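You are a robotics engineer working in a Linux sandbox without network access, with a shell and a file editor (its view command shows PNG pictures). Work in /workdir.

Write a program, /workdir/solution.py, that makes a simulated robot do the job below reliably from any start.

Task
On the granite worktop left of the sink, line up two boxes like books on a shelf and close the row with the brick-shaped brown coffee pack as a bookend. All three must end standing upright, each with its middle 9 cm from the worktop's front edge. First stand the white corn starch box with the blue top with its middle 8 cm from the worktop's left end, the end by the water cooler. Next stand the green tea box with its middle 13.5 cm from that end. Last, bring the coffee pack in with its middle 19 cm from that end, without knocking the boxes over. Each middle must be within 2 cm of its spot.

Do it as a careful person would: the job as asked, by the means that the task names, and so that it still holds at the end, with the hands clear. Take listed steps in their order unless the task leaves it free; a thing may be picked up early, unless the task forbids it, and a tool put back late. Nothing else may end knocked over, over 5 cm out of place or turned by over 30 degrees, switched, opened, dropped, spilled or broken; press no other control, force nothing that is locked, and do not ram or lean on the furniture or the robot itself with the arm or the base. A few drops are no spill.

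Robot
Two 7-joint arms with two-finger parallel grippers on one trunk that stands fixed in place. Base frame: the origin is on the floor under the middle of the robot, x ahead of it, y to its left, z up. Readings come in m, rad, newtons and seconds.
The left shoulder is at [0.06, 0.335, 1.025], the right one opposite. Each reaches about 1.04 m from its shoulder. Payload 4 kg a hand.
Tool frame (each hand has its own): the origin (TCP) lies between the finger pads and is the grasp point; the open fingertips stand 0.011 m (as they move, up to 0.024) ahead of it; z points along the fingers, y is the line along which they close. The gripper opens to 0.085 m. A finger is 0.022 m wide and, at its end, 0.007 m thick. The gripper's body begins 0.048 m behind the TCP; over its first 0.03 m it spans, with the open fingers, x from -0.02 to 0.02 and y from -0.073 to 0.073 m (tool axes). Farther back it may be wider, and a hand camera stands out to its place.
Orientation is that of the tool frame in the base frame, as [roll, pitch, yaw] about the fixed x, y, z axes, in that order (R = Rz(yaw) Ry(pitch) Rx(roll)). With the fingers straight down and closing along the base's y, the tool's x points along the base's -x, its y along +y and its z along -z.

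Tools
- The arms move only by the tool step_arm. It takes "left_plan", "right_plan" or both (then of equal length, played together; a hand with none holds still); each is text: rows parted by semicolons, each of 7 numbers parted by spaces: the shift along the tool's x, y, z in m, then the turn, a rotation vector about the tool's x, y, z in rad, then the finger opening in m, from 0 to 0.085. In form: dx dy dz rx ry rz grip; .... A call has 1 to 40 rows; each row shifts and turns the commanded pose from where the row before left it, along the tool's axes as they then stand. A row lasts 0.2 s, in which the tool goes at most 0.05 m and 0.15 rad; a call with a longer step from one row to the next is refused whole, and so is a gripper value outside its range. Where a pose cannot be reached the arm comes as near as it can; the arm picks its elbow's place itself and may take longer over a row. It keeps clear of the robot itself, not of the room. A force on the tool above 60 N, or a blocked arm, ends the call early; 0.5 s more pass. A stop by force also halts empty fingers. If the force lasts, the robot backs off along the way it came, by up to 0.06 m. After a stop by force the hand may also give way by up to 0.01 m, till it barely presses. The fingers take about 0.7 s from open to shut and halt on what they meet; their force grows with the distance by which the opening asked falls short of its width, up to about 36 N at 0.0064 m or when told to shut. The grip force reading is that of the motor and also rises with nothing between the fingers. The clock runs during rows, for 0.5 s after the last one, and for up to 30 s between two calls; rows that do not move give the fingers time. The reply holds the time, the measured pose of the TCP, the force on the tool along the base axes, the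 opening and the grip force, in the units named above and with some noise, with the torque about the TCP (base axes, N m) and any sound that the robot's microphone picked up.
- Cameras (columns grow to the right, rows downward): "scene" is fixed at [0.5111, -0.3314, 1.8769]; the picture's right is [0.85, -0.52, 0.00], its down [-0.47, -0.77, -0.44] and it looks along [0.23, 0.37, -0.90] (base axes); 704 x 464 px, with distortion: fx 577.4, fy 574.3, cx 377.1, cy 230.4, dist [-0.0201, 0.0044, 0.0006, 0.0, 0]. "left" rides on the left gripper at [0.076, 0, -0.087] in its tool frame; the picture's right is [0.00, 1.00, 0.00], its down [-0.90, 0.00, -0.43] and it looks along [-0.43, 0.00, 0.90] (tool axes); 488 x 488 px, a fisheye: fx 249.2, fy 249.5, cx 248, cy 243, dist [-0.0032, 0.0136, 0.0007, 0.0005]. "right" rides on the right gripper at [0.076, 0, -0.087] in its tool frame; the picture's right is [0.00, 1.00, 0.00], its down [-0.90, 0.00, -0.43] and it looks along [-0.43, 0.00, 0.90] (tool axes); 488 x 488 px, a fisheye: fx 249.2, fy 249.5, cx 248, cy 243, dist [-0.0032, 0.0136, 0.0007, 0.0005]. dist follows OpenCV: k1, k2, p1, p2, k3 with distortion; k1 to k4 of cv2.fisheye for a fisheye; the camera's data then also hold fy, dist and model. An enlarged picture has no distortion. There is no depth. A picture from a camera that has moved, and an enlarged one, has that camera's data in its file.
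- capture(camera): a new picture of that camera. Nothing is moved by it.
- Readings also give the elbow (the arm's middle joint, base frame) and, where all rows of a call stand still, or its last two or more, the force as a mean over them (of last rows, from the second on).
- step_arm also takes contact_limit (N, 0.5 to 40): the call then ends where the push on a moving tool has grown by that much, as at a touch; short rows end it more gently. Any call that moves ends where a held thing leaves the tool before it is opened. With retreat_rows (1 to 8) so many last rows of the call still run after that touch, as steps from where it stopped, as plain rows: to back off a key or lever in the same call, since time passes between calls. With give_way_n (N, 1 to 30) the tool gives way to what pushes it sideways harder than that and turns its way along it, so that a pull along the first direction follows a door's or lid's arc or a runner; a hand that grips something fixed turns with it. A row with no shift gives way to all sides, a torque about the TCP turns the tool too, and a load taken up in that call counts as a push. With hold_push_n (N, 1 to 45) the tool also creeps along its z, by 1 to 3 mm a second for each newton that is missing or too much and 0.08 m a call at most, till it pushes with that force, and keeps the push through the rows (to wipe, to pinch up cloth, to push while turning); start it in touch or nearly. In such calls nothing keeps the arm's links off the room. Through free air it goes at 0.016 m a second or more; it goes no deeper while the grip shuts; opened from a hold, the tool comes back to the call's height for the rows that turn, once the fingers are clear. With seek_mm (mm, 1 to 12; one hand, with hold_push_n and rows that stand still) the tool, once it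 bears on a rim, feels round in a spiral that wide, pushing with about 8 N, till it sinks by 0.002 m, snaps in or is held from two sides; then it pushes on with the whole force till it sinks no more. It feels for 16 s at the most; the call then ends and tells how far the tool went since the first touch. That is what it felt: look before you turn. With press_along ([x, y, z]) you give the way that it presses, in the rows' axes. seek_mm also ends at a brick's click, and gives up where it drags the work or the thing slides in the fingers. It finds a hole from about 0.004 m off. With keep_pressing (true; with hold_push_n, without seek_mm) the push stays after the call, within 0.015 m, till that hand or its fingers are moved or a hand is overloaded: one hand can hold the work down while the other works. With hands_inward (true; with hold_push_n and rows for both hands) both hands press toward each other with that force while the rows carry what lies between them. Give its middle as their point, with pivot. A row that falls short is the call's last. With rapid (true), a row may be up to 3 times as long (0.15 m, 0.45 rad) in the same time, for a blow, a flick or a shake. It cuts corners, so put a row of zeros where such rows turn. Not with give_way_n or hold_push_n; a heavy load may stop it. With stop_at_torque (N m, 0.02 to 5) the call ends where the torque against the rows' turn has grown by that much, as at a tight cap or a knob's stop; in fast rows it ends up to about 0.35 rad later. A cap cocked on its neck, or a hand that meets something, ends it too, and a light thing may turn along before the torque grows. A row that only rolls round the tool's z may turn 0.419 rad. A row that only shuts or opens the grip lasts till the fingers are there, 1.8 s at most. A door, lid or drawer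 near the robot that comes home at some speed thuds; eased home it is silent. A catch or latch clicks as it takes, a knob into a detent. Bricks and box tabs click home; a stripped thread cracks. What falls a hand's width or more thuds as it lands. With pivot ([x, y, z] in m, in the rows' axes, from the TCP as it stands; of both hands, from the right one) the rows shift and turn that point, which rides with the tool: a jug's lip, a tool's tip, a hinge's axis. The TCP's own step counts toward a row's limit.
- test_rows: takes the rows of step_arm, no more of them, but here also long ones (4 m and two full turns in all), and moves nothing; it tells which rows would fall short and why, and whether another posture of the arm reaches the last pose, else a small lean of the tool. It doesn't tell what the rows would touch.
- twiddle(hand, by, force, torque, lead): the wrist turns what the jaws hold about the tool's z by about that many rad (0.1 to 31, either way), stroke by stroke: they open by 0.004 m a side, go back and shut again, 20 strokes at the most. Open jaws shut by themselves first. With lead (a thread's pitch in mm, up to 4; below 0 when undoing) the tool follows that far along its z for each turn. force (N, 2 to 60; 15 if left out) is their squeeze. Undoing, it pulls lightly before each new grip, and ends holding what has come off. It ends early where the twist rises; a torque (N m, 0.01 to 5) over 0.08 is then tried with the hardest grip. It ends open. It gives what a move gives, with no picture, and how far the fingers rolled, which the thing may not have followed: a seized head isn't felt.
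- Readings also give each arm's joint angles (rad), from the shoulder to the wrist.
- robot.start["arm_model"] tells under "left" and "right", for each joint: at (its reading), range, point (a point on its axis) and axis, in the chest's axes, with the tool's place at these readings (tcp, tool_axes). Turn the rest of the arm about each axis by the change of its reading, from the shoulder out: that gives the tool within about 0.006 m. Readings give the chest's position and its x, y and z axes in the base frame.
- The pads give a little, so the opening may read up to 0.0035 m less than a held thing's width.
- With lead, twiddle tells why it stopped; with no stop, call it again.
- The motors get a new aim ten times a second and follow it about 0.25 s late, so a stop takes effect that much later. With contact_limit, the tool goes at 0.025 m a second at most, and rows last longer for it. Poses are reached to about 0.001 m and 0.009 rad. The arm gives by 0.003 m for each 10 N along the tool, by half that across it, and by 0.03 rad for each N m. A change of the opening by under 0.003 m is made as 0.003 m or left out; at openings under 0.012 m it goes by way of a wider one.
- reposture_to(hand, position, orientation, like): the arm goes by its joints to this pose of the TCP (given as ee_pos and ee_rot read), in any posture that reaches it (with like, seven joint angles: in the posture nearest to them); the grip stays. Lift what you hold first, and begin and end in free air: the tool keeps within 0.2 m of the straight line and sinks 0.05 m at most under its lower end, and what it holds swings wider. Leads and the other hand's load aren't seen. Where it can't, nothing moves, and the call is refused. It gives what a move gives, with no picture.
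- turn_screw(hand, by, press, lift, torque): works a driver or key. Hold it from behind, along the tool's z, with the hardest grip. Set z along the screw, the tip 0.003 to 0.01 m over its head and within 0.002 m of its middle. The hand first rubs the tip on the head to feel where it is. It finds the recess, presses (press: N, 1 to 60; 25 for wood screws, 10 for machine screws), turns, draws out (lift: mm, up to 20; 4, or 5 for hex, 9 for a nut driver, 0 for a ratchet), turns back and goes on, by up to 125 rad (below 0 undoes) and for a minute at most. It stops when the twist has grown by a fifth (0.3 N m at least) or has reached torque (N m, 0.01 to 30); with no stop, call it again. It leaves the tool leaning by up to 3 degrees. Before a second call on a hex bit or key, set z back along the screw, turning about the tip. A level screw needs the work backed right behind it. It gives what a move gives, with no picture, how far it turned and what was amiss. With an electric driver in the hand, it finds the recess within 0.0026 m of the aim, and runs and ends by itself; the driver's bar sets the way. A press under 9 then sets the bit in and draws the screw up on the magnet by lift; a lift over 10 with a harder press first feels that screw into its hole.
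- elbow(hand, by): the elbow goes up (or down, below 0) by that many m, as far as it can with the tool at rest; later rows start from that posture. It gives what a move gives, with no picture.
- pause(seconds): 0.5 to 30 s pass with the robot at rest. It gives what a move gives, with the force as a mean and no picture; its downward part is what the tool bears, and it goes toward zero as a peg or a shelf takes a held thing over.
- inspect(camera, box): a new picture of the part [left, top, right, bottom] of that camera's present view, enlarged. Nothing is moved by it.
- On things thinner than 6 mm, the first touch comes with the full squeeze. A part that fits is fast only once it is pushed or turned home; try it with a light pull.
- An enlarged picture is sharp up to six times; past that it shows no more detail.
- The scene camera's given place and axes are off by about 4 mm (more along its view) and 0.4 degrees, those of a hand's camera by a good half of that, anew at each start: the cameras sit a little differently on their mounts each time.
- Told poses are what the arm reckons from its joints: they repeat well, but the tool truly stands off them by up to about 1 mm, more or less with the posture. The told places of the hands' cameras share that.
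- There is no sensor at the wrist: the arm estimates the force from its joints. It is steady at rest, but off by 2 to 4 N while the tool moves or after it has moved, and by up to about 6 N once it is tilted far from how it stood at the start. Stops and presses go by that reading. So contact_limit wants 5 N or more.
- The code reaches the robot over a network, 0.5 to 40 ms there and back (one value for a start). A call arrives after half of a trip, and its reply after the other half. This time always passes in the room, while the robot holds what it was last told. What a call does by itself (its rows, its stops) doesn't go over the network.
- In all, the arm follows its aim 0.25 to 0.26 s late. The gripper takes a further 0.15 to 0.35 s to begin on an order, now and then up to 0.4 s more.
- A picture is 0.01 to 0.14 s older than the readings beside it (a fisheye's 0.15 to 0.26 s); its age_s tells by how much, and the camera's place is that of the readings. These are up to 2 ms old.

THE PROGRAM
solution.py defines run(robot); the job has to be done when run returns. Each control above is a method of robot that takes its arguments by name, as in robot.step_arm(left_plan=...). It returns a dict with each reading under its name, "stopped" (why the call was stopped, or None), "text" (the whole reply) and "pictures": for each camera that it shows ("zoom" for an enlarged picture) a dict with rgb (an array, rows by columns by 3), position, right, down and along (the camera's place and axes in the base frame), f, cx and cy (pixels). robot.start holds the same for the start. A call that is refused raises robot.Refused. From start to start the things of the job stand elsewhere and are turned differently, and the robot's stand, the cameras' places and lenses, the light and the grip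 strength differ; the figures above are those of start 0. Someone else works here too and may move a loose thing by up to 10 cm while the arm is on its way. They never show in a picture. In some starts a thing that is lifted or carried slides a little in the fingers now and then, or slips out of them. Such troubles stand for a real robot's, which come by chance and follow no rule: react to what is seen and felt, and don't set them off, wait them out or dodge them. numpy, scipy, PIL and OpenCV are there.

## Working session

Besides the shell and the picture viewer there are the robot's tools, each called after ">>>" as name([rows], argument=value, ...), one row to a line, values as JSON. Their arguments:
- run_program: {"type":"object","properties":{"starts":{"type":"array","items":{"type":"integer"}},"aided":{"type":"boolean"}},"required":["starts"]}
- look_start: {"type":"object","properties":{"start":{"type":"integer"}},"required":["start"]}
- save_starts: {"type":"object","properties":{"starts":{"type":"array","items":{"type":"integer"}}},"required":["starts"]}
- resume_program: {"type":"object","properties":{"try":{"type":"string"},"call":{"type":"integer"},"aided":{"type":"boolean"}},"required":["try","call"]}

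Start 0 reads:
time: 0.0
left_ee_pos: [0.397, 0.2319, 1.1831]
left_ee_rot: [3.142, 0.0, -3.141]
left_force: [0.0, 0.0, 0.0]
left_torque: [0.0, 0.0, 0.0]
left_grip_width: 0.0853
left_grasp_force: 0.0
left_joint angles: [0.073, 0.105, -0.239, 1.312, 0.024, 1.728, 2.834]
left_elbow: [0.103, 0.332, 1.4431]
right_ee_pos: [0.3544, -0.1259, 1.1593]
right_ee_rot: [-3.141, 0.0, 3.14]
right_force: [0.0, 0.0, 0.0]
right_torque: [0.0, 0.0, 0.0]
right_grip_width: 0.0853
right_grasp_force: 0.2
right_joint angles: [0.55, 0.11, -0.061, 1.381, 0.007, 1.653, 2.531]
right_elbow: [0.1019, -0.3111, 1.443]
chest position: [-0.0002, 0.0, 1.0248]
chest axes: [[1.0, -0.0002, 0.0], [0.0002, 1.0, 0.0], [0.0, 0.0, 1.0]]
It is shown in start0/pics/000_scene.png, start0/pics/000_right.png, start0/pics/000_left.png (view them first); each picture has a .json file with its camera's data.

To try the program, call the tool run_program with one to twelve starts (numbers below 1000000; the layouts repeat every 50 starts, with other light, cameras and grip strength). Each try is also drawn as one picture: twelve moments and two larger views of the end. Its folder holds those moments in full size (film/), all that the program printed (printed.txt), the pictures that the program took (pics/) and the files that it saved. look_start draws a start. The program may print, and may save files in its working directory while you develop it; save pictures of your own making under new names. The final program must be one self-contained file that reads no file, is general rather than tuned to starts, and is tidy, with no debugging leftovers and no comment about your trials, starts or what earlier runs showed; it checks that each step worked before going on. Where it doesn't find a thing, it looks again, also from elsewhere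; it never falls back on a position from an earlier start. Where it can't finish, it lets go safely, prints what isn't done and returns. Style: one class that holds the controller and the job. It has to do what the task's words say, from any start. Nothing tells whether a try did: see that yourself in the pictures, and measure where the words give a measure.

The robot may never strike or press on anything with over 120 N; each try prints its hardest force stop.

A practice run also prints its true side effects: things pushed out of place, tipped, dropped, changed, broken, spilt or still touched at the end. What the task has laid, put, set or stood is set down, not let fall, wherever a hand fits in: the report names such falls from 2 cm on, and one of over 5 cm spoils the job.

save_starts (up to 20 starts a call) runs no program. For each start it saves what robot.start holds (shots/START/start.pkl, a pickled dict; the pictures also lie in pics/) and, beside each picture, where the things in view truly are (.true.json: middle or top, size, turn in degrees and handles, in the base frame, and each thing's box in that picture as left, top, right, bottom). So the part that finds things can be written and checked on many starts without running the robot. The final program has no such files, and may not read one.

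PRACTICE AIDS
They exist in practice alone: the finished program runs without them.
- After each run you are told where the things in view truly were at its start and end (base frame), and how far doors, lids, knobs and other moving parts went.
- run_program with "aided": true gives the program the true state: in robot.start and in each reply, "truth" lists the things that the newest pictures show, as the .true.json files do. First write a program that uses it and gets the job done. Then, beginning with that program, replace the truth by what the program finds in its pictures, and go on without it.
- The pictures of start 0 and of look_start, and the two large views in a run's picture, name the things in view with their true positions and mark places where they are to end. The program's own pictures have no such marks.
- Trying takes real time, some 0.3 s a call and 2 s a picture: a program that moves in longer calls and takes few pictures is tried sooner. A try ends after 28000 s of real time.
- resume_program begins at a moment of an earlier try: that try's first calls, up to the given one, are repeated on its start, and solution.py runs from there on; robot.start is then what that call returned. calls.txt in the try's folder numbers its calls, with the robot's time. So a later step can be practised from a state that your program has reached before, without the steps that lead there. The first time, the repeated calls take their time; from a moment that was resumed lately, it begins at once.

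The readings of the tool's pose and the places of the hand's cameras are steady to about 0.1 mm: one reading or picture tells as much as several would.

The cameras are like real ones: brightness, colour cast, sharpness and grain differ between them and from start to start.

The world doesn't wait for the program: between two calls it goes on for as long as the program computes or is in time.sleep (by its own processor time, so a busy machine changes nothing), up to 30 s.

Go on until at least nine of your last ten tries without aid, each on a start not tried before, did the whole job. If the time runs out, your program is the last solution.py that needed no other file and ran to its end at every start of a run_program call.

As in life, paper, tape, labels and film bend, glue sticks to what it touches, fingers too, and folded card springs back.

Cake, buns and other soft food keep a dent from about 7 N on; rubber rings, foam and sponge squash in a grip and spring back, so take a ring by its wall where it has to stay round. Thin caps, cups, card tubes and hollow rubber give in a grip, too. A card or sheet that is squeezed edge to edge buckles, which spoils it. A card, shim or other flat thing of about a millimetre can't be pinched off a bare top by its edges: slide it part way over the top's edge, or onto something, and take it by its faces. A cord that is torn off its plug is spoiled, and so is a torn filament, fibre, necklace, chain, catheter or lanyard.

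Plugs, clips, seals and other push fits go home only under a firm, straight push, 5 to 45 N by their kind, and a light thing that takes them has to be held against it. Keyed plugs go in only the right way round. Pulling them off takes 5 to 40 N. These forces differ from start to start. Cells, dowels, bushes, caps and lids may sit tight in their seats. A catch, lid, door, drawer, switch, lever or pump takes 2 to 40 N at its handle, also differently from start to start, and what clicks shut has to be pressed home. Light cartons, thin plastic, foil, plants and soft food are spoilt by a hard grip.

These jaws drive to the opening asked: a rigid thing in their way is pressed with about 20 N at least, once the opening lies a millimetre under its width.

```bash
cd /workdir; ls -laR . | head -50; cat start0/pics/*.json; nproc; free -g; python3 -c "import cv2, scipy, numpy, sys; print(cv2.__version__, scipy.__version__, numpy.__version__, sys.version)"; pip list 2>/dev/null
```

```text
.:
total 16
drwxr-xr-x  4 agent agent 4096 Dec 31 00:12 .
drwxr-xr-x 22 root  root  4096 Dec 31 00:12 ..
drwxr-xr-x  2 agent agent 4096 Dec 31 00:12 pics
drwxr-xr-x  3 agent agent 4096 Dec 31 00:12 start0

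./pics:
total 8
drwxr-xr-x 2 agent agent 4096 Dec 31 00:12 .
drwxr-xr-x 4 agent agent 4096 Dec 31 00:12 ..

./start0:
total 12
drwxr-xr-x 3 agent agent 4096 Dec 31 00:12 .
drwxr-xr-x 4 agent agent 4096 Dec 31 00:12 ..
drwxr-xr-x 2 agent agent 4096 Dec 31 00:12 pics

./start0/pics:
total 1076
drwxr-xr-x 2 agent agent   4096 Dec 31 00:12 .
drwxr-xr-x 3 agent agent   4096 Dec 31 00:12 ..
-rw-r--r-- 1 agent agent    269 Jan  1  1970 000_left.json
-rw-r--r-- 1 agent agent 266095 Jan  1  1970 000_left.png
-rw-r--r-- 1 agent agent    274 Jan  1  1970 000_right.json
-rw-r--r-- 1 agent agent 335009 Jan  1  1970 000_right.png
-rw-r--r-- 1 agent agent    273 Jan  1  1970 000_scene.json
-rw-r--r-- 1 agent agent 478886 Jan  1  1970 000_scene.png
{"position": [0.3199, 0.2318, 1.2696], "right": [0.0008, 1.0, -0.0016], "down": [0.9026, 0.0, 0.4304], "along": [0.4304, -0.0018, -0.9026], "f": 249.2, "cx": 248.0, "cy": 243.0, "fy": 249.5, "dist": [-0.0032, 0.0136, 0.0007, 0.0005], "model": "fisheye", "age_s": 0.253}{"position": [0.2789, -0.1265, 1.2454], "right": [0.0015, 1.0, -0.0013], "down": [0.9026, -0.0008, 0.4303], "along": [0.4303, -0.0018, -0.9026], "f": 249.2, "cx": 248.0, "cy": 243.0, "fy": 249.5, "dist": [-0.0032, 0.0136, 0.0007, 0.0005], "model": "fisheye", "age_s": 0.239}{"position": [0.5111, -0.3314, 1.8769], "right": [0.8526, -0.5225, 0.0], "down": [-0.4696, -0.7664, -0.4383], "along": [0.229, 0.3737, -0.8988], "f": 577.4, "cx": 377.1, "cy": 230.4, "fy": 574.3, "dist": [-0.0201, 0.0044, 0.0006, 0.0, 0], "model": "radial", "age_s": 0.122}2
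               total        used        free      shared  buff/cache   available
Mem:               3           0           3           0           0           3
Swap:              0           0           0
4.12.0 1.16.1 2.3.5 3.13.15 (main, Aug  5 2026, 12:25:43) [GCC 15.3.0]
```

View /workdir/start0/pics/000_scene.png

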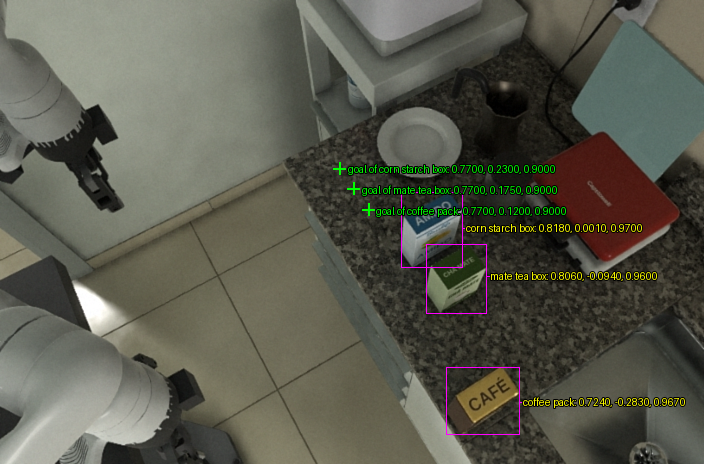

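View /workdir/start0/pics/000_left.png

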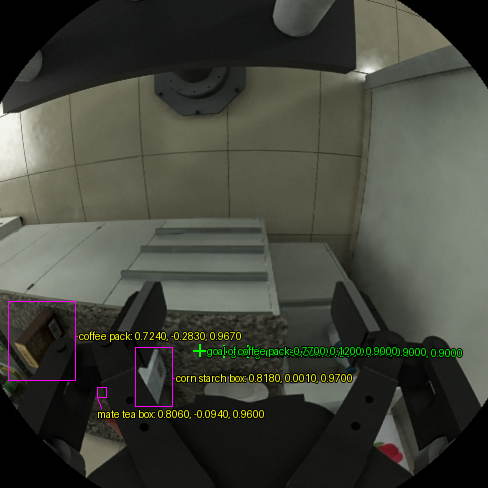

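View /workdir/start0/pics/000_right.png

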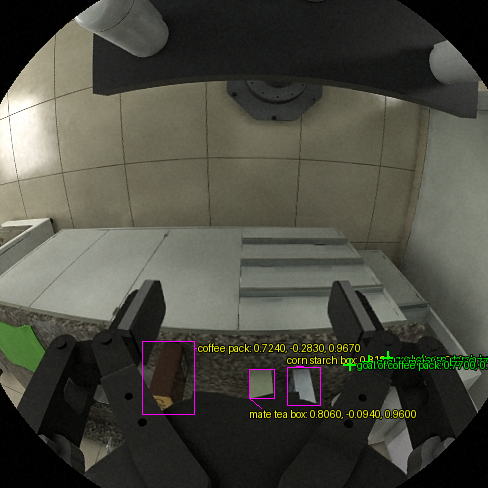

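>>> save_starts(starts=[0,1,2,3,4,5,6,7,8,9,10,11,12,13,14,15,16,17,18,19])

```text
shots/0: start.pkl, pics/000_scene.true.json, pics/000_right.true.json, pics/000_left.true.json
shots/1: start.pkl, pics/000_scene.true.json, pics/000_right.true.json, pics/000_left.true.json
shots/2: start.pkl, pics/000_scene.true.json, pics/000_right.true.json, pics/000_left.true.json
shots/3: start.pkl, pics/000_scene.true.json, pics/000_right.true.json, pics/000_left.true.json
shots/4: start.pkl, pics/000_scene.true.json, pics/000_right.true.json, pics/000_left.true.json
shots/5: start.pkl, pics/000_scene.true.json, pics/000_right.true.json, pics/000_left.true.json
shots/6: start.pkl, pics/000_scene.true.json, pics/000_right.true.json, pics/000_left.true.json
shots/7: start.pkl, pics/000_scene.true.json, pics/000_right.true.json, pics/000_left.true.json
shots/8: start.pkl, pics/000_scene.true.json, pics/000_right.true.json, pics/000_left.true.json
shots/9: start.pkl, pics/000_scene.true.json, pics/000_right.true.json, pics/000_left.true.json
shots/10: start.pkl, pics/000_scene.true.json, pics/000_right.true.json, pics/000_left.true.json
shots/11: start.pkl, pics/000_scene.true.json, pics/000_right.true.json, pics/000_left.true.json
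shots/12: start.pkl, pics/000_scene.true.json, pics/000_right.true.json, pics/000_left.true.json
shots/13: start.pkl, pics/000_scene.true.json, pics/000_right.true.json, pics/000_left.true.json
shots/14: start.pkl, pics/000_scene.true.json, pics/000_right.true.json, pics/000_left.true.json
shots/15: start.pkl, pics/000_scene.true.json, pics/000_right.true.json, pics/000_left.true.json
shots/16: start.pkl, pics/000_scene.true.json, pics/000_right.true.json, pics/000_left.true.json
shots/17: start.pkl, pics/000_scene.true.json, pics/000_right.true.json, pics/000_left.true.json
shots/18: start.pkl, pics/000_scene.true.json, pics/000_right.true.json, pics/000_left.true.json
shots/19: start.pkl, pics/000_scene.true.json, pics/000_right.true.json, pics/000_left.true.json
```

```bash
cd /workdir; ls -R shots/0; cat shots/0/pics/000_scene.true.json; echo; cat shots/1/pics/000_scene.true.json; echo; python3 -c "
import pickle
s=pickle.load(open('shots/0/start.pkl','rb'))
for k,v in s.items():
    if k=='pictures':
        for c,p in v.items():
            print(c,{a:(b if a!='rgb' else b.shape) for a,b in p.items()})
    else: print(k,repr(v))
"
```

```text
shots/0:
pics
start.pkl

shots/0/pics:
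000_left.json
000_left.png
000_left.true.json
000_right.json
000_right.png
000_right.true.json
000_scene.json
000_scene.png
000_scene.true.json
{"time_s": 0.0, "things": [{"name": "corn starch box", "centre": [0.818, 0.001, 0.97], "size": [0.09, 0.04, 0.14], "yaw": 0.0, "tilt": 0, "foot_top_z": [0.9, 1.04], "box": [401, 192, 462, 267]}, {"name": "granite worktop left end", "top": [0.83, -0.02, 0.9], "size": [0.52, 0.24], "yaw": -90.0}, {"name": "mate tea box", "centre": [0.806, -0.094, 0.96], "size": [0.075, 0.05, 0.12], "yaw": 0.0, "tilt": 0, "foot_top_z": [0.9, 1.02], "box": [426, 244, 486, 313]}, {"name": "coffee pack", "centre": [0.724, -0.283, 0.967], "size": [0.085, 0.048, 0.135], "yaw": 0.0, "tilt": 0, "foot_top_z": [0.9, 1.035], "box": [446, 367, 519, 434]}]}
{"time_s": 0.0, "things": [{"name": "corn starch box", "centre": [0.787, 0.007, 0.97], "size": [0.09, 0.04, 0.14], "yaw": 0.0, "tilt": 0, "foot_top_z": [0.9, 1.04], "box": [286, 250, 359, 306]}, {"name": "granite worktop left end", "top": [0.83, -0.07, 0.9], "size": [0.52, 0.24], "yaw": -90.0}, {"name": "mate tea box", "centre": [0.868, -0.099, 0.96], "size": [0.075, 0.05, 0.12], "yaw": 0.0, "tilt": 0, "foot_top_z": [0.9, 1.02], "box": [216, 202, 287, 262]}, {"name": "coffee pack", "centre": [0.816, -0.233, 0.967], "size": [0.085, 0.048, 0.135], "yaw": 0.0, "tilt": 0, "foot_top_z": [0.9, 1.035], "box": [219, 107, 293, 175]}]}
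stopped None
text 'time: 0.0\nleft_ee_pos: [0.397, 0.2319, 1.1831]\nleft_ee_rot: [3.142, 0.0, -3.141]\nleft_force: [0.0, 0.0, 0.0]\nleft_torque: [0.0, 0.0, 0.0]\nleft_grip_width: 0.0853\nleft_grasp_force: 0.0\nleft_joint angles: [0.073, 0.105, -0.239, 1.312, 0.024, 1.728, 2.834]\nleft_elbow: [0.103, 0.332, 1.4431]\nright_ee_pos: [0.3544, -0.1259, 1.1593]\nright_ee_rot: [-3.141, 0.0, 3.14]\nright_force: [0.0, 0.0, 0.0]\nright_torque: [0.0, 0.0, 0.0]\nright_grip_width: 0.0853\nright_grasp_force: 0.2\nright_joint angles: [0.55, 0.11, -0.061, 1.381, 0.007, 1.653, 2.531]\nright_elbow: [0.1019, -0.3111, 1.443]\nchest position: [-0.0002, 0.0, 1.0248]\nchest axes: [[1.0, -0.0002, 0.0], [0.0002, 1.0, 0.0], [0.0, 0.0, 1.0]]'
time 0.0
left_ee_pos [0.397, 0.2319, 1.1831]
left_ee_rot [3.142, 0.0, -3.141]
left_force [0.0, 0.0, 0.0]
left_torque [0.0, 0.0, 0.0]
left_grip_width 0.0853
left_grasp_force 0.0
left_joint angles [0.073, 0.105, -0.239, 1.312, 0.024, 1.728, 2.834]
left_elbow [0.103, 0.332, 1.4431]
right_ee_pos [0.3544, -0.1259, 1.1593]
right_ee_rot [-3.141, 0.0, 3.14]
right_force [0.0, 0.0, 0.0]
right_torque [0.0, 0.0, 0.0]
right_grip_width 0.0853
right_grasp_force 0.2
right_joint angles [0.55, 0.11, -0.061, 1.381, 0.007, 1.653, 2.531]
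right_elbow [0.1019, -0.3111, 1.443]
chest position [-0.0002, 0.0, 1.0248]
chest axes [[1.0, -0.0002, 0.0], [0.0002, 1.0, 0.0], [0.0, 0.0, 1.0]]
scene {'position': array([ 0.5111, -0.3314,  1.8769]), 'right': array([ 0.8526, -0.5225,  0.    ]), 'down': array([-0.4696, -0.7664, -0.4383]), 'along': array([ 0.229 ,  0.3737, -0.8988]), 'f': 577.4, 'cx': 377.1, 'cy': 230.4, 'fy': 574.3, 'dist': array([-0.0201,  0.0044,  0.0006,  0.    ,  0.    ]), 'model': 'radial', 'age_s': 0.122, 'rgb': (464, 704, 3)}
right {'position': array([ 0.2789, -0.1265,  1.2454]), 'right': array([ 0.0015,  1.    , -0.0013]), 'down': array([ 9.026e-01, -8.000e-04,  4.303e-01]), 'along': array([ 0.4303, -0.0018, -0.9026]), 'f': 249.2, 'cx': 248.0, 'cy': 243.0, 'fy': 249.5, 'dist': array([-0.0032,  0.0136,  0.0007,  0.0005]), 'model': 'fisheye', 'age_s': 0.239, 'rgb': (488, 488, 3)}
left {'position': array([0.3199, 0.2318, 1.2696]), 'right': array([ 8.0e-04,  1.0e+00, -1.6e-03]), 'down': array([0.9026, 0.    , 0.4304]), 'along': array([ 0.4304, -0.0018, -0.9026]), 'f': 249.2, 'cx': 248.0, 'cy': 243.0, 'fy': 249.5, 'dist': array([-0.0032,  0.0136,  0.0007,  0.0005]), 'model': 'fisheye', 'age_s': 0.253, 'rgb': (488, 488, 3)}
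arm_model {'left': {'at': [0.0733, 0.10542, -0.23998, 1.31179, 0.02513, 1.72718, 2.83407], 'range': [[-3.05433, 3.05433], [-2.19911, 2.19911], [-3.05433, 3.05433], [0.03491, 2.53073], [-3.05433, 3.05433], [-2.04204, 2.04204], [-3.05433, 3.05433]], 'point': [[0.06, 0.33, -0.1284], [0.0604, 0.3354, 0.0], [0.0829, 0.3401, 0.2092], [0.1031, 0.3324, 0.4186], [0.2973, 0.2639, 0.4512], [0.397, 0.232, 0.4678], [0.3969, 0.2318, 0.3003]], 'axis': [[0.0, 0.0, -1.0], [0.0733, 0.9973, 0.0], [0.1049, -0.0077, 0.9944], [0.3069, 0.9514, -0.025], [0.9413, -0.2995, 0.156], [0.3032, 0.9529, -0.0002], [0.0002, -0.0002, -1.0]], 'slides': [False, False, False, False, False, False, False], 'tcp': [0.397, 0.2318, 0.1583], 'tool_axes': [[-1.0, 0.0006, -0.0002], [0.0006, 1.0, -0.0002], [0.0002, -0.0002, -1.0]]}, 'right': {'at': [0.54978, 0.10943, -0.06161, 1.38021, 0.00663, 1.65195, 2.52985], 'range': [[-3.05433, 3.05433], [-2.19911, 2.19911], [-3.05433, 3.05433], [0.03491, 2.53073], [-3.05433, 3.05433], [-2.04204, 2.04204], [-3.05433, 3.05433]], 'point': [[0.06, -0.33, -0.1284], [0.0628, -0.3346, 0.0], [0.0857, -0.328, 0.2091], [0.1017, -0.3108, 0.4183], [0.2682, -0.1865, 0.4353], [0.3546, -0.1258, 0.4439], [0.3546, -0.1257, 0.2764]], 'axis': [[0.0, 0.0, 1.0], [-0.5225, 0.8527, 0.0], [-0.0931, -0.057, -0.994], [-0.5736, 0.8191, 0.0067], [-0.8167, -0.5713, -0.0813], [-0.5732, 0.8194, 0.0001], [-0.0001, -0.0002, 1.0]], 'slides': [False, False, False, False, False, False, False], 'tcp': [0.3546, -0.1256, 0.1344], 'tool_axes': [[-1.0, 0.0013, -0.0001], [0.0013, 1.0, 0.0002], [0.0001, 0.0002, -1.0]]}}
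```

>>> save_starts(starts=[20,21,22,23,24,25,26,27,28,29])

```text
shots/20: start.pkl, pics/000_scene.true.json, pics/000_right.true.json, pics/000_left.true.json
shots/21: start.pkl, pics/000_scene.true.json, pics/000_right.true.json, pics/000_left.true.json
shots/22: start.pkl, pics/000_scene.true.json, pics/000_right.true.json, pics/000_left.true.json
shots/23: start.pkl, pics/000_scene.true.json, pics/000_right.true.json, pics/000_left.true.json
shots/24: start.pkl, pics/000_scene.true.json, pics/000_right.true.json, pics/000_left.true.json
shots/25: start.pkl, pics/000_scene.true.json, pics/000_right.true.json, pics/000_left.true.json
shots/26: start.pkl, pics/000_scene.true.json, pics/000_right.true.json, pics/000_left.true.json
shots/27: start.pkl, pics/000_scene.true.json, pics/000_right.true.json, pics/000_left.true.json
shots/28: start.pkl, pics/000_scene.true.json, pics/000_right.true.json, pics/000_left.true.json
shots/29: start.pkl, pics/000_scene.true.json, pics/000_right.true.json, pics/000_left.true.json
```

```bash
cd /workdir; python3 -c "
import pickle, json, numpy as np
for i in range(30):
    s=pickle.load(open(f'shots/{i}/start.pkl','rb'))
    t={}
    for c in ('left','right','scene'):
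        for th in json.load(open(f'shots/{i}/pics/000_{c}.true.json'))['things']: t[th['name']]=th
    p=s['pictures']['scene']
    print(i,'cam',p['position'],p['along'],p['f'],p['rgb'].shape,p['model'], s['pictures']['left']['rgb'].shape,s['pictures']['left']['f'], s['left_ee_pos'], s['right_ee_pos'])
    for k,v in t.items(): print('    ',k,v.get('centre',v.get('top')),v['size'],v['yaw'],v.get('tilt'))
"
python3 -c "
import cv2,numpy as np
for k in range(3):
    ims=[]
    for i in range(k*9,k*9+9):
        im=cv2.imread(f'/workdir/shots/{i}/pics/000_scene.png'); im=cv2.resize(im,(660,435)); cv2.putText(im,str(i),(10,30),0,1,(0,255,255),2); ims.append(im)
    cv2.imwrite(f'/tmp/m{k}.png',np.vstack([np.hstack(ims[r*3:r*3+3]) for r in range(3)]))
"
```

```text
0 cam [ 0.5111 -0.3314  1.8769] [ 0.229   0.3737 -0.8988] 577.4 (464, 704, 3) radial (488, 488, 3) 249.2 [0.397, 0.2319, 1.1831] [0.3544, -0.1259, 1.1593]
     corn starch box [0.818, 0.001, 0.97] [0.09, 0.04, 0.14] 0.0 0
     granite worktop left end [0.83, -0.02, 0.9] [0.52, 0.24] -90.0 None
     mate tea box [0.806, -0.094, 0.96] [0.075, 0.05, 0.12] 0.0 0
     coffee pack [0.724, -0.283, 0.967] [0.085, 0.048, 0.135] 0.0 0
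1 cam [0.7507 0.1461 1.9214] [-0.0662 -0.189  -0.9797] 641.6 (464, 704, 3) radial (488, 488, 3) 249.2 [0.341, 0.1593, 1.1716] [0.4331, -0.1541, 1.1349]
     corn starch box [0.787, 0.007, 0.97] [0.09, 0.04, 0.14] 0.0 0
     granite worktop left end [0.83, -0.07, 0.9] [0.52, 0.24] -90.0 None
     mate tea box [0.868, -0.099, 0.96] [0.075, 0.05, 0.12] 0.0 0
     coffee pack [0.816, -0.233, 0.967] [0.085, 0.048, 0.135] 0.0 0
2 cam [ 0.6327 -0.362   1.9261] [-0.0306  0.2836 -0.9585] 528.9 (464, 704, 3) radial (488, 488, 3) 249.2 [0.3458, 0.1487, 1.181] [0.3372, -0.1668, 1.2179]
     corn starch box [0.737, -0.13, 0.97] [0.09, 0.04, 0.14] 0.0 0
     granite worktop left end [0.83, -0.12, 0.9] [0.52, 0.24] -90.0 None
     mate tea box [0.872, -0.198, 0.96] [0.075, 0.05, 0.12] 0.0 0
     coffee pack [0.837, -0.275, 0.967] [0.085, 0.048, 0.135] 0.0 0
3 cam [ 0.6827 -0.0107  1.9335] [-0.1031 -0.0413 -0.9938] 641.6 (464, 704, 3) radial (488, 488, 3) 249.2 [0.347, 0.145, 1.1985] [0.4305, -0.1629, 1.135]
     corn starch box [0.771, 0.0, 0.97] [0.09, 0.04, 0.14] 0.0 0
     granite worktop left end [0.78, -0.07, 0.9] [0.52, 0.24] -90.0 None
     mate tea box [0.755, -0.118, 0.96] [0.075, 0.05, 0.12] 0.0 0
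     coffee pack [0.758, -0.285, 0.967] [0.085, 0.048, 0.135] 0.0 0
4 cam [0.6033 0.0142 1.9298] [ 0.0654 -0.0596 -0.9961] 471.5 (464, 704, 3) radial (488, 488, 3) 249.2 [0.4157, 0.1962, 1.1357] [0.3484, -0.1424, 1.1856]
     corn starch box [0.786, -0.012, 0.97] [0.09, 0.04, 0.14] 0.0 0
     granite worktop left end [0.78, -0.07, 0.9] [0.52, 0.24] -90.0 None
     mate tea box [0.844, -0.137, 0.96] [0.075, 0.05, 0.12] 0.0 0
     coffee pack [0.849, -0.318, 0.967] [0.085, 0.048, 0.135] 0.0 0
5 cam [0.8067 0.0711 1.9367] [-0.2316 -0.1122 -0.9663] 578.6 (464, 704, 3) radial (488, 488, 3) 249.2 [0.3296, 0.181, 1.1924] [0.3603, -0.1089, 1.1922]
     corn starch box [0.799, 0.028, 0.97] [0.09, 0.04, 0.14] 0.0 0
     granite worktop left end [0.83, -0.02, 0.9] [0.52, 0.24] -90.0 None
     mate tea box [0.799, -0.072, 0.96] [0.075, 0.05, 0.12] 0.0 0
     coffee pack [0.912, -0.179, 0.967] [0.085, 0.048, 0.135] 0.0 0
6 cam [0.501  0.1152 1.9355] [ 0.27   -0.0653 -0.9606] 641.6 (464, 704, 3) radial (488, 488, 3) 249.2 [0.4205, 0.1866, 1.136] [0.3628, -0.0986, 1.1742]
     corn starch box [0.778, 0.066, 0.97] [0.09, 0.04, 0.14] 0.0 0
     granite worktop left end [0.88, -0.02, 0.9] [0.52, 0.24] -90.0 None
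     mate tea box [0.778, -0.073, 0.96] [0.075, 0.05, 0.12] 0.0 0
     coffee pack [0.877, -0.134, 0.967] [0.085, 0.048, 0.135] 0.0 0
7 cam [0.7798 0.1392 1.9231] [-0.1191 -0.2641 -0.9571] 641.6 (464, 704, 3) radial (488, 488, 3) 249.2 [0.4259, 0.1726, 1.1281] [0.3306, -0.1791, 1.1874]
     corn starch box [0.725, -0.11, 0.97] [0.09, 0.04, 0.14] 0.0 0
     granite worktop left end [0.83, -0.12, 0.9] [0.52, 0.24] -90.0 None
     mate tea box [0.727, -0.204, 0.96] [0.075, 0.05, 0.12] 0.0 0
     coffee pack [0.88, -0.249, 0.967] [0.085, 0.048, 0.135] 0.0 0
8 cam [ 0.7272 -0.3154  1.889 ] [-0.0985  0.2682 -0.9583] 465.0 (464, 704, 3) radial (488, 488, 3) 249.2 [0.4421, 0.1257, 1.1315] [0.4294, -0.1662, 1.1432]
     corn starch box [0.712, -0.087, 0.97] [0.09, 0.04, 0.14] 0.0 0
     granite worktop left end [0.83, -0.07, 0.9] [0.52, 0.24] -90.0 None
     mate tea box [0.795, -0.149, 0.96] [0.075, 0.05, 0.12] 0.0 0
     coffee pack [0.733, -0.317, 0.967] [0.085, 0.048, 0.135] 0.0 0
9 cam [0.8558 0.1394 1.9217] [-0.1986 -0.2206 -0.9549] 641.6 (464, 704, 3) radial (488, 488, 3) 249.2 [0.3565, 0.1206, 1.1489] [0.4236, -0.1803, 1.1016]
     corn starch box [0.828, -0.105, 0.97] [0.09, 0.04, 0.14] 0.0 0
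     granite worktop left end [0.88, -0.12, 0.9] [0.52, 0.24] -90.0 None
     mate tea box [0.912, -0.232, 0.96] [0.075, 0.05, 0.12] 0.0 0
     coffee pack [0.775, -0.319, 0.967] [0.085, 0.048, 0.135] 0.0 0
10 cam [ 0.7036 -0.0735  1.9314] [-0.0534  0.0438 -0.9976] 398.1 (464, 704, 3) radial (488, 488, 3) 249.2 [0.3467, 0.1463, 1.1925] [0.4348, -0.1491, 1.1224]
     corn starch box [0.851, 0.019, 0.97] [0.09, 0.04, 0.14] 0.0 0
     granite worktop left end [0.78, -0.07, 0.9] [0.52, 0.24] -90.0 None
     mate tea box [0.764, -0.124, 0.96] [0.075, 0.05, 0.12] 0.0 0
     coffee pack [0.862, -0.255, 0.967] [0.085, 0.048, 0.135] 0.0 0
11 cam [ 0.7448 -0.0696  1.9287] [-0.0677  0.0311 -0.9972] 471.9 (464, 704, 3) radial (488, 488, 3) 249.2 [0.4183, 0.1909, 1.1012] [0.4207, -0.1857, 1.1552]
     corn starch box [0.801, -0.002, 0.97] [0.09, 0.04, 0.14] 0.0 0
     granite worktop left end [0.83, -0.07, 0.9] [0.52, 0.24] -90.0 None
     mate tea box [0.774, -0.145, 0.96] [0.075, 0.05, 0.12] 0.0 0
     coffee pack [0.708, -0.284, 0.967] [0.085, 0.048, 0.135] 0.0 0
12 cam [0.728  0.2131 1.874 ] [-0.1043 -0.2264 -0.9684] 641.6 (464, 704, 3) radial (488, 488, 3) 249.2 [0.4283, 0.1671, 1.1219] [0.4358, -0.1466, 1.1009]
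     corn starch box [0.683, 0.013, 0.97] [0.09, 0.04, 0.14] 0.0 0
     granite worktop left end [0.78, -0.02, 0.9] [0.52, 0.24] -90.0 None
     mate tea box [0.831, -0.129, 0.96] [0.075, 0.05, 0.12] 0.0 0
     coffee pack [0.822, -0.247, 0.967] [0.085, 0.048, 0.135] 0.0 0
13 cam [ 0.5943 -0.1809  1.9464] [ 0.051   0.2171 -0.9748] 635.9 (464, 704, 3) radial (488, 488, 3) 249.2 [0.3384, 0.1651, 1.1951] [0.4291, -0.1665, 1.1009]
     corn starch box [0.746, -0.027, 0.97] [0.09, 0.04, 0.14] 0.0 0
     granite worktop left end [0.83, -0.07, 0.9] [0.52, 0.24] -90.0 None
     mate tea box [0.728, -0.168, 0.96] [0.075, 0.05, 0.12] 0.0 0
     coffee pack [0.914, -0.229, 0.967] [0.085, 0.048, 0.135] 0.0 0
14 cam [ 0.6977 -0.1661  1.906 ] [-0.0963  0.141  -0.9853] 429.1 (464, 704, 3) radial (488, 488, 3) 249.2 [0.4295, 0.1636, 1.1011] [0.4334, -0.1542, 1.1336]
     corn starch box [0.688, -0.044, 0.97] [0.09, 0.04, 0.14] 0.0 0
     granite worktop left end [0.78, -0.07, 0.9] [0.52, 0.24] -90.0 None
     mate tea box [0.81, -0.147, 0.96] [0.075, 0.05, 0.12] 0.0 0
     coffee pack [0.729, -0.271, 0.967] [0.085, 0.048, 0.135] 0.0 0
15 cam [ 0.6325 -0.3857  1.8913] [ 0.0036  0.3791 -0.9253] 546.3 (464, 704, 3) radial (488, 488, 3) 249.2 [0.3556, 0.1223, 1.1947] [0.4339, -0.1527, 1.1244]
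     corn starch box [0.808, -0.079, 0.97] [0.09, 0.04, 0.14] 0.0 0
     granite worktop left end [0.83, -0.07, 0.9] [0.52, 0.24] -90.0 None
     mate tea box [0.847, -0.138, 0.96] [0.075, 0.05, 0.12] 0.0 0
     coffee pack [0.859, -0.204, 0.967] [0.085, 0.048, 0.135] 0.0 0
16 cam [0.7987 0.0878 1.931 ] [-0.0676 -0.1786 -0.9816] 641.6 (464, 704, 3) radial (488, 488, 3) 249.2 [0.4237, 0.1788, 1.1492] [0.4157, -0.1966, 1.1013]
     corn starch box [0.792, -0.093, 0.97] [0.09, 0.04, 0.14] 0.0 0
     granite worktop left end [0.88, -0.12, 0.9] [0.52, 0.24] -90.0 None
     mate tea box [0.76, -0.17, 0.96] [0.075, 0.05, 0.12] 0.0 0
     coffee pack [0.864, -0.351, 0.967] [0.085, 0.048, 0.135] 0.0 0
17 cam [ 0.734  -0.04    1.9289] [-0.0905 -0.0075 -0.9959] 617.5 (464, 704, 3) radial (488, 488, 3) 249.2 [0.4248, 0.1763, 1.101] [0.411, -0.2056, 1.1013]
     corn starch box [0.84, -0.045, 0.97] [0.09, 0.04, 0.14] 0.0 0
     granite worktop left end [0.83, -0.07, 0.9] [0.52, 0.24] -90.0 None
     mate tea box [0.877, -0.199, 0.96] [0.075, 0.05, 0.12] 0.0 0
     coffee pack [0.712, -0.32, 0.967] [0.085, 0.048, 0.135] 0.0 0
18 cam [0.6558 0.1484 1.9199] [-0.0521 -0.2254 -0.9729] 641.6 (464, 704, 3) radial (488, 488, 3) 249.2 [0.3446, 0.151, 1.1995] [0.3383, -0.1648, 1.2158]
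     corn starch box [0.85, -0.036, 0.97] [0.09, 0.04, 0.14] 0.0 0
     granite worktop left end [0.83, -0.12, 0.9] [0.52, 0.24] -90.0 None
     mate tea box [0.861, -0.139, 0.96] [0.075, 0.05, 0.12] 0.0 0
     coffee pack [0.84, -0.267, 0.967] [0.085, 0.048, 0.135] 0.0 0
19 cam [ 0.5926 -0.1109  1.9871] [ 0.1755  0.0482 -0.9833] 641.6 (464, 704, 3) radial (488, 488, 3) 249.2 [0.4174, 0.1929, 1.1016] [0.3351, -0.1723, 1.2025]
     corn starch box [0.833, -0.041, 0.97] [0.09, 0.04, 0.14] 0.0 0
     mate tea box [0.845, -0.134, 0.96] [0.075, 0.05, 0.12] 0.0 0
     coffee pack [0.857, -0.241, 0.967] [0.085, 0.048, 0.135] 0.0 0
20 cam [ 0.8532 -0.3944  1.8659] [-0.1904  0.318  -0.9288] 429.0 (464, 704, 3) radial (488, 488, 3) 249.2 [0.4378, 0.1409, 1.1019] [0.4251, -0.1757, 1.1292]
     corn starch box [0.862, -0.013, 0.97] [0.09, 0.04, 0.14] 0.0 0
     granite worktop left end [0.88, -0.07, 0.9] [0.52, 0.24] -90.0 None
     mate tea box [0.908, -0.12, 0.96] [0.075, 0.05, 0.12] 0.0 0
     coffee pack [0.965, -0.312, 0.967] [0.085, 0.048, 0.135] 0.0 0
21 cam [ 0.6531 -0.0071  1.9407] [-0.0188 -0.0435 -0.9989] 559.1 (464, 704, 3) radial (488, 488, 3) 249.2 [0.4243, 0.1772, 1.1009] [0.3317, -0.1769, 1.1871]
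     corn starch box [0.676, -0.005, 0.97] [0.09, 0.04, 0.14] 0.0 0
     granite worktop left end [0.78, -0.07, 0.9] [0.52, 0.24] -90.0 None
     mate tea box [0.664, -0.128, 0.96] [0.075, 0.05, 0.12] 0.0 0
     coffee pack [0.741, -0.303, 0.967] [0.085, 0.048, 0.135] 0.0 0
22 cam [ 0.6214 -0.3427  1.8992] [ 0.1064  0.3302 -0.9379] 626.6 (464, 704, 3) radial (488, 488, 3) 249.2 [0.4308, 0.1618, 1.1003] [0.423, -0.1804, 1.1507]
     corn starch box [0.708, -0.043, 0.97] [0.09, 0.04, 0.14] 0.0 0
     granite worktop left end [0.83, -0.12, 0.9] [0.52, 0.24] -90.0 None
     mate tea box [0.714, -0.131, 0.96] [0.075, 0.05, 0.12] 0.0 0
     coffee pack [0.738, -0.242, 0.967] [0.085, 0.048, 0.135] 0.0 0
23 cam [ 0.4961 -0.2398  1.925 ] [ 0.2322  0.291  -0.9281] 641.6 (464, 704, 3) radial (488, 488, 3) 249.2 [0.4172, 0.1931, 1.1464] [0.3456, -0.1493, 1.204]
     corn starch box [0.738, -0.028, 0.97] [0.09, 0.04, 0.14] 0.0 0
     granite worktop left end [0.83, -0.07, 0.9] [0.52, 0.24] -90.0 None
     mate tea box [0.815, -0.135, 0.96] [0.075, 0.05, 0.12] 0.0 0
     coffee pack [0.802, -0.284, 0.967] [0.085, 0.048, 0.135] 0.0 0
24 cam [ 0.5177 -0.2744  1.9051] [ 0.223   0.2837 -0.9326] 641.6 (464, 704, 3) radial (488, 488, 3) 249.2 [0.4271, 0.1696, 1.1011] [0.418, -0.1925, 1.101]
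     corn starch box [0.9, -0.031, 0.97] [0.09, 0.04, 0.14] 0.0 0
     granite worktop left end [0.83, -0.12, 0.9] [0.52, 0.24] -90.0 None
     mate tea box [0.773, -0.198, 0.96] [0.075, 0.05, 0.12] 0.0 0
     coffee pack [0.839, -0.27, 0.967] [0.085, 0.048, 0.135] 0.0 0
25 cam [0.8283 0.0502 1.9502] [-0.2167 -0.1135 -0.9696] 539.9 (464, 704, 3) radial (488, 488, 3) 249.2 [0.4079, 0.2117, 1.1695] [0.3549, -0.1249, 1.1874]
     corn starch box [0.917, -0.016, 0.97] [0.09, 0.04, 0.14] 0.0 0
     granite worktop left end [0.88, -0.07, 0.9] [0.52, 0.24] -90.0 None
     mate tea box [0.855, -0.14, 0.96] [0.075, 0.05, 0.12] 0.0 0
     coffee pack [0.972, -0.157, 0.967] [0.085, 0.048, 0.135] 0.0 0
26 cam [0.6304 0.2471 1.8886] [-0.0419 -0.2465 -0.9682] 641.6 (464, 704, 3) radial (488, 488, 3) 249.2 [0.426, 0.1725, 1.1379] [0.36, -0.1092, 1.1476]
     corn starch box [0.71, 0.084, 0.97] [0.09, 0.04, 0.14] 0.0 0
     granite worktop left end [0.78, -0.02, 0.9] [0.52, 0.24] -90.0 None
     mate tea box [0.654, -0.08, 0.96] [0.075, 0.05, 0.12] 0.0 0
     coffee pack [0.775, -0.188, 0.967] [0.085, 0.048, 0.135] 0.0 0
27 cam [ 0.4107 -0.0685  1.9229] [ 0.3181  0.0561 -0.9464] 641.6 (464, 704, 3) radial (488, 488, 3) 249.2 [0.3407, 0.1596, 1.1656] [0.3454, -0.1501, 1.1861]
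     corn starch box [0.728, 0.029, 0.97] [0.09, 0.04, 0.14] 0.0 0
     granite worktop left end [0.83, -0.07, 0.9] [0.52, 0.24] -90.0 None
     mate tea box [0.833, -0.094, 0.96] [0.075, 0.05, 0.12] 0.0 0
     coffee pack [0.793, -0.193, 0.967] [0.085, 0.048, 0.135] 0.0 0
28 cam [ 0.4465 -0.2394  1.8918] [ 0.3214  0.3055 -0.8963] 641.6 (464, 704, 3) radial (488, 488, 3) 249.2 [0.3918, 0.2406, 1.1893] [0.3649, -0.0909, 1.1396]
     corn starch box [0.823, 0.037, 0.97] [0.09, 0.04, 0.14] 0.0 0
     granite worktop left end [0.83, -0.02, 0.9] [0.52, 0.24] -90.0 None
     mate tea box [0.731, -0.056, 0.96] [0.075, 0.05, 0.12] 0.0 0
     coffee pack [0.868, -0.212, 0.967] [0.085, 0.048, 0.135] 0.0 0
29 cam [ 0.5994 -0.2728  1.9241] [ 7.000e-04  2.172e-01 -9.761e-01] 560.2 (464, 704, 3) radial (488, 488, 3) 249.2 [0.3529, 0.1287, 1.188] [0.4174, -0.1918, 1.141]
     corn starch box [0.734, -0.089, 0.97] [0.09, 0.04, 0.14] 0.0 0
     granite worktop left end [0.78, -0.12, 0.9] [0.52, 0.24] -90.0 None
     mate tea box [0.699, -0.152, 0.96] [0.075, 0.05, 0.12] 0.0 0
     coffee pack [0.744, -0.267, 0.967] [0.085, 0.048, 0.135] 0.0 0
```

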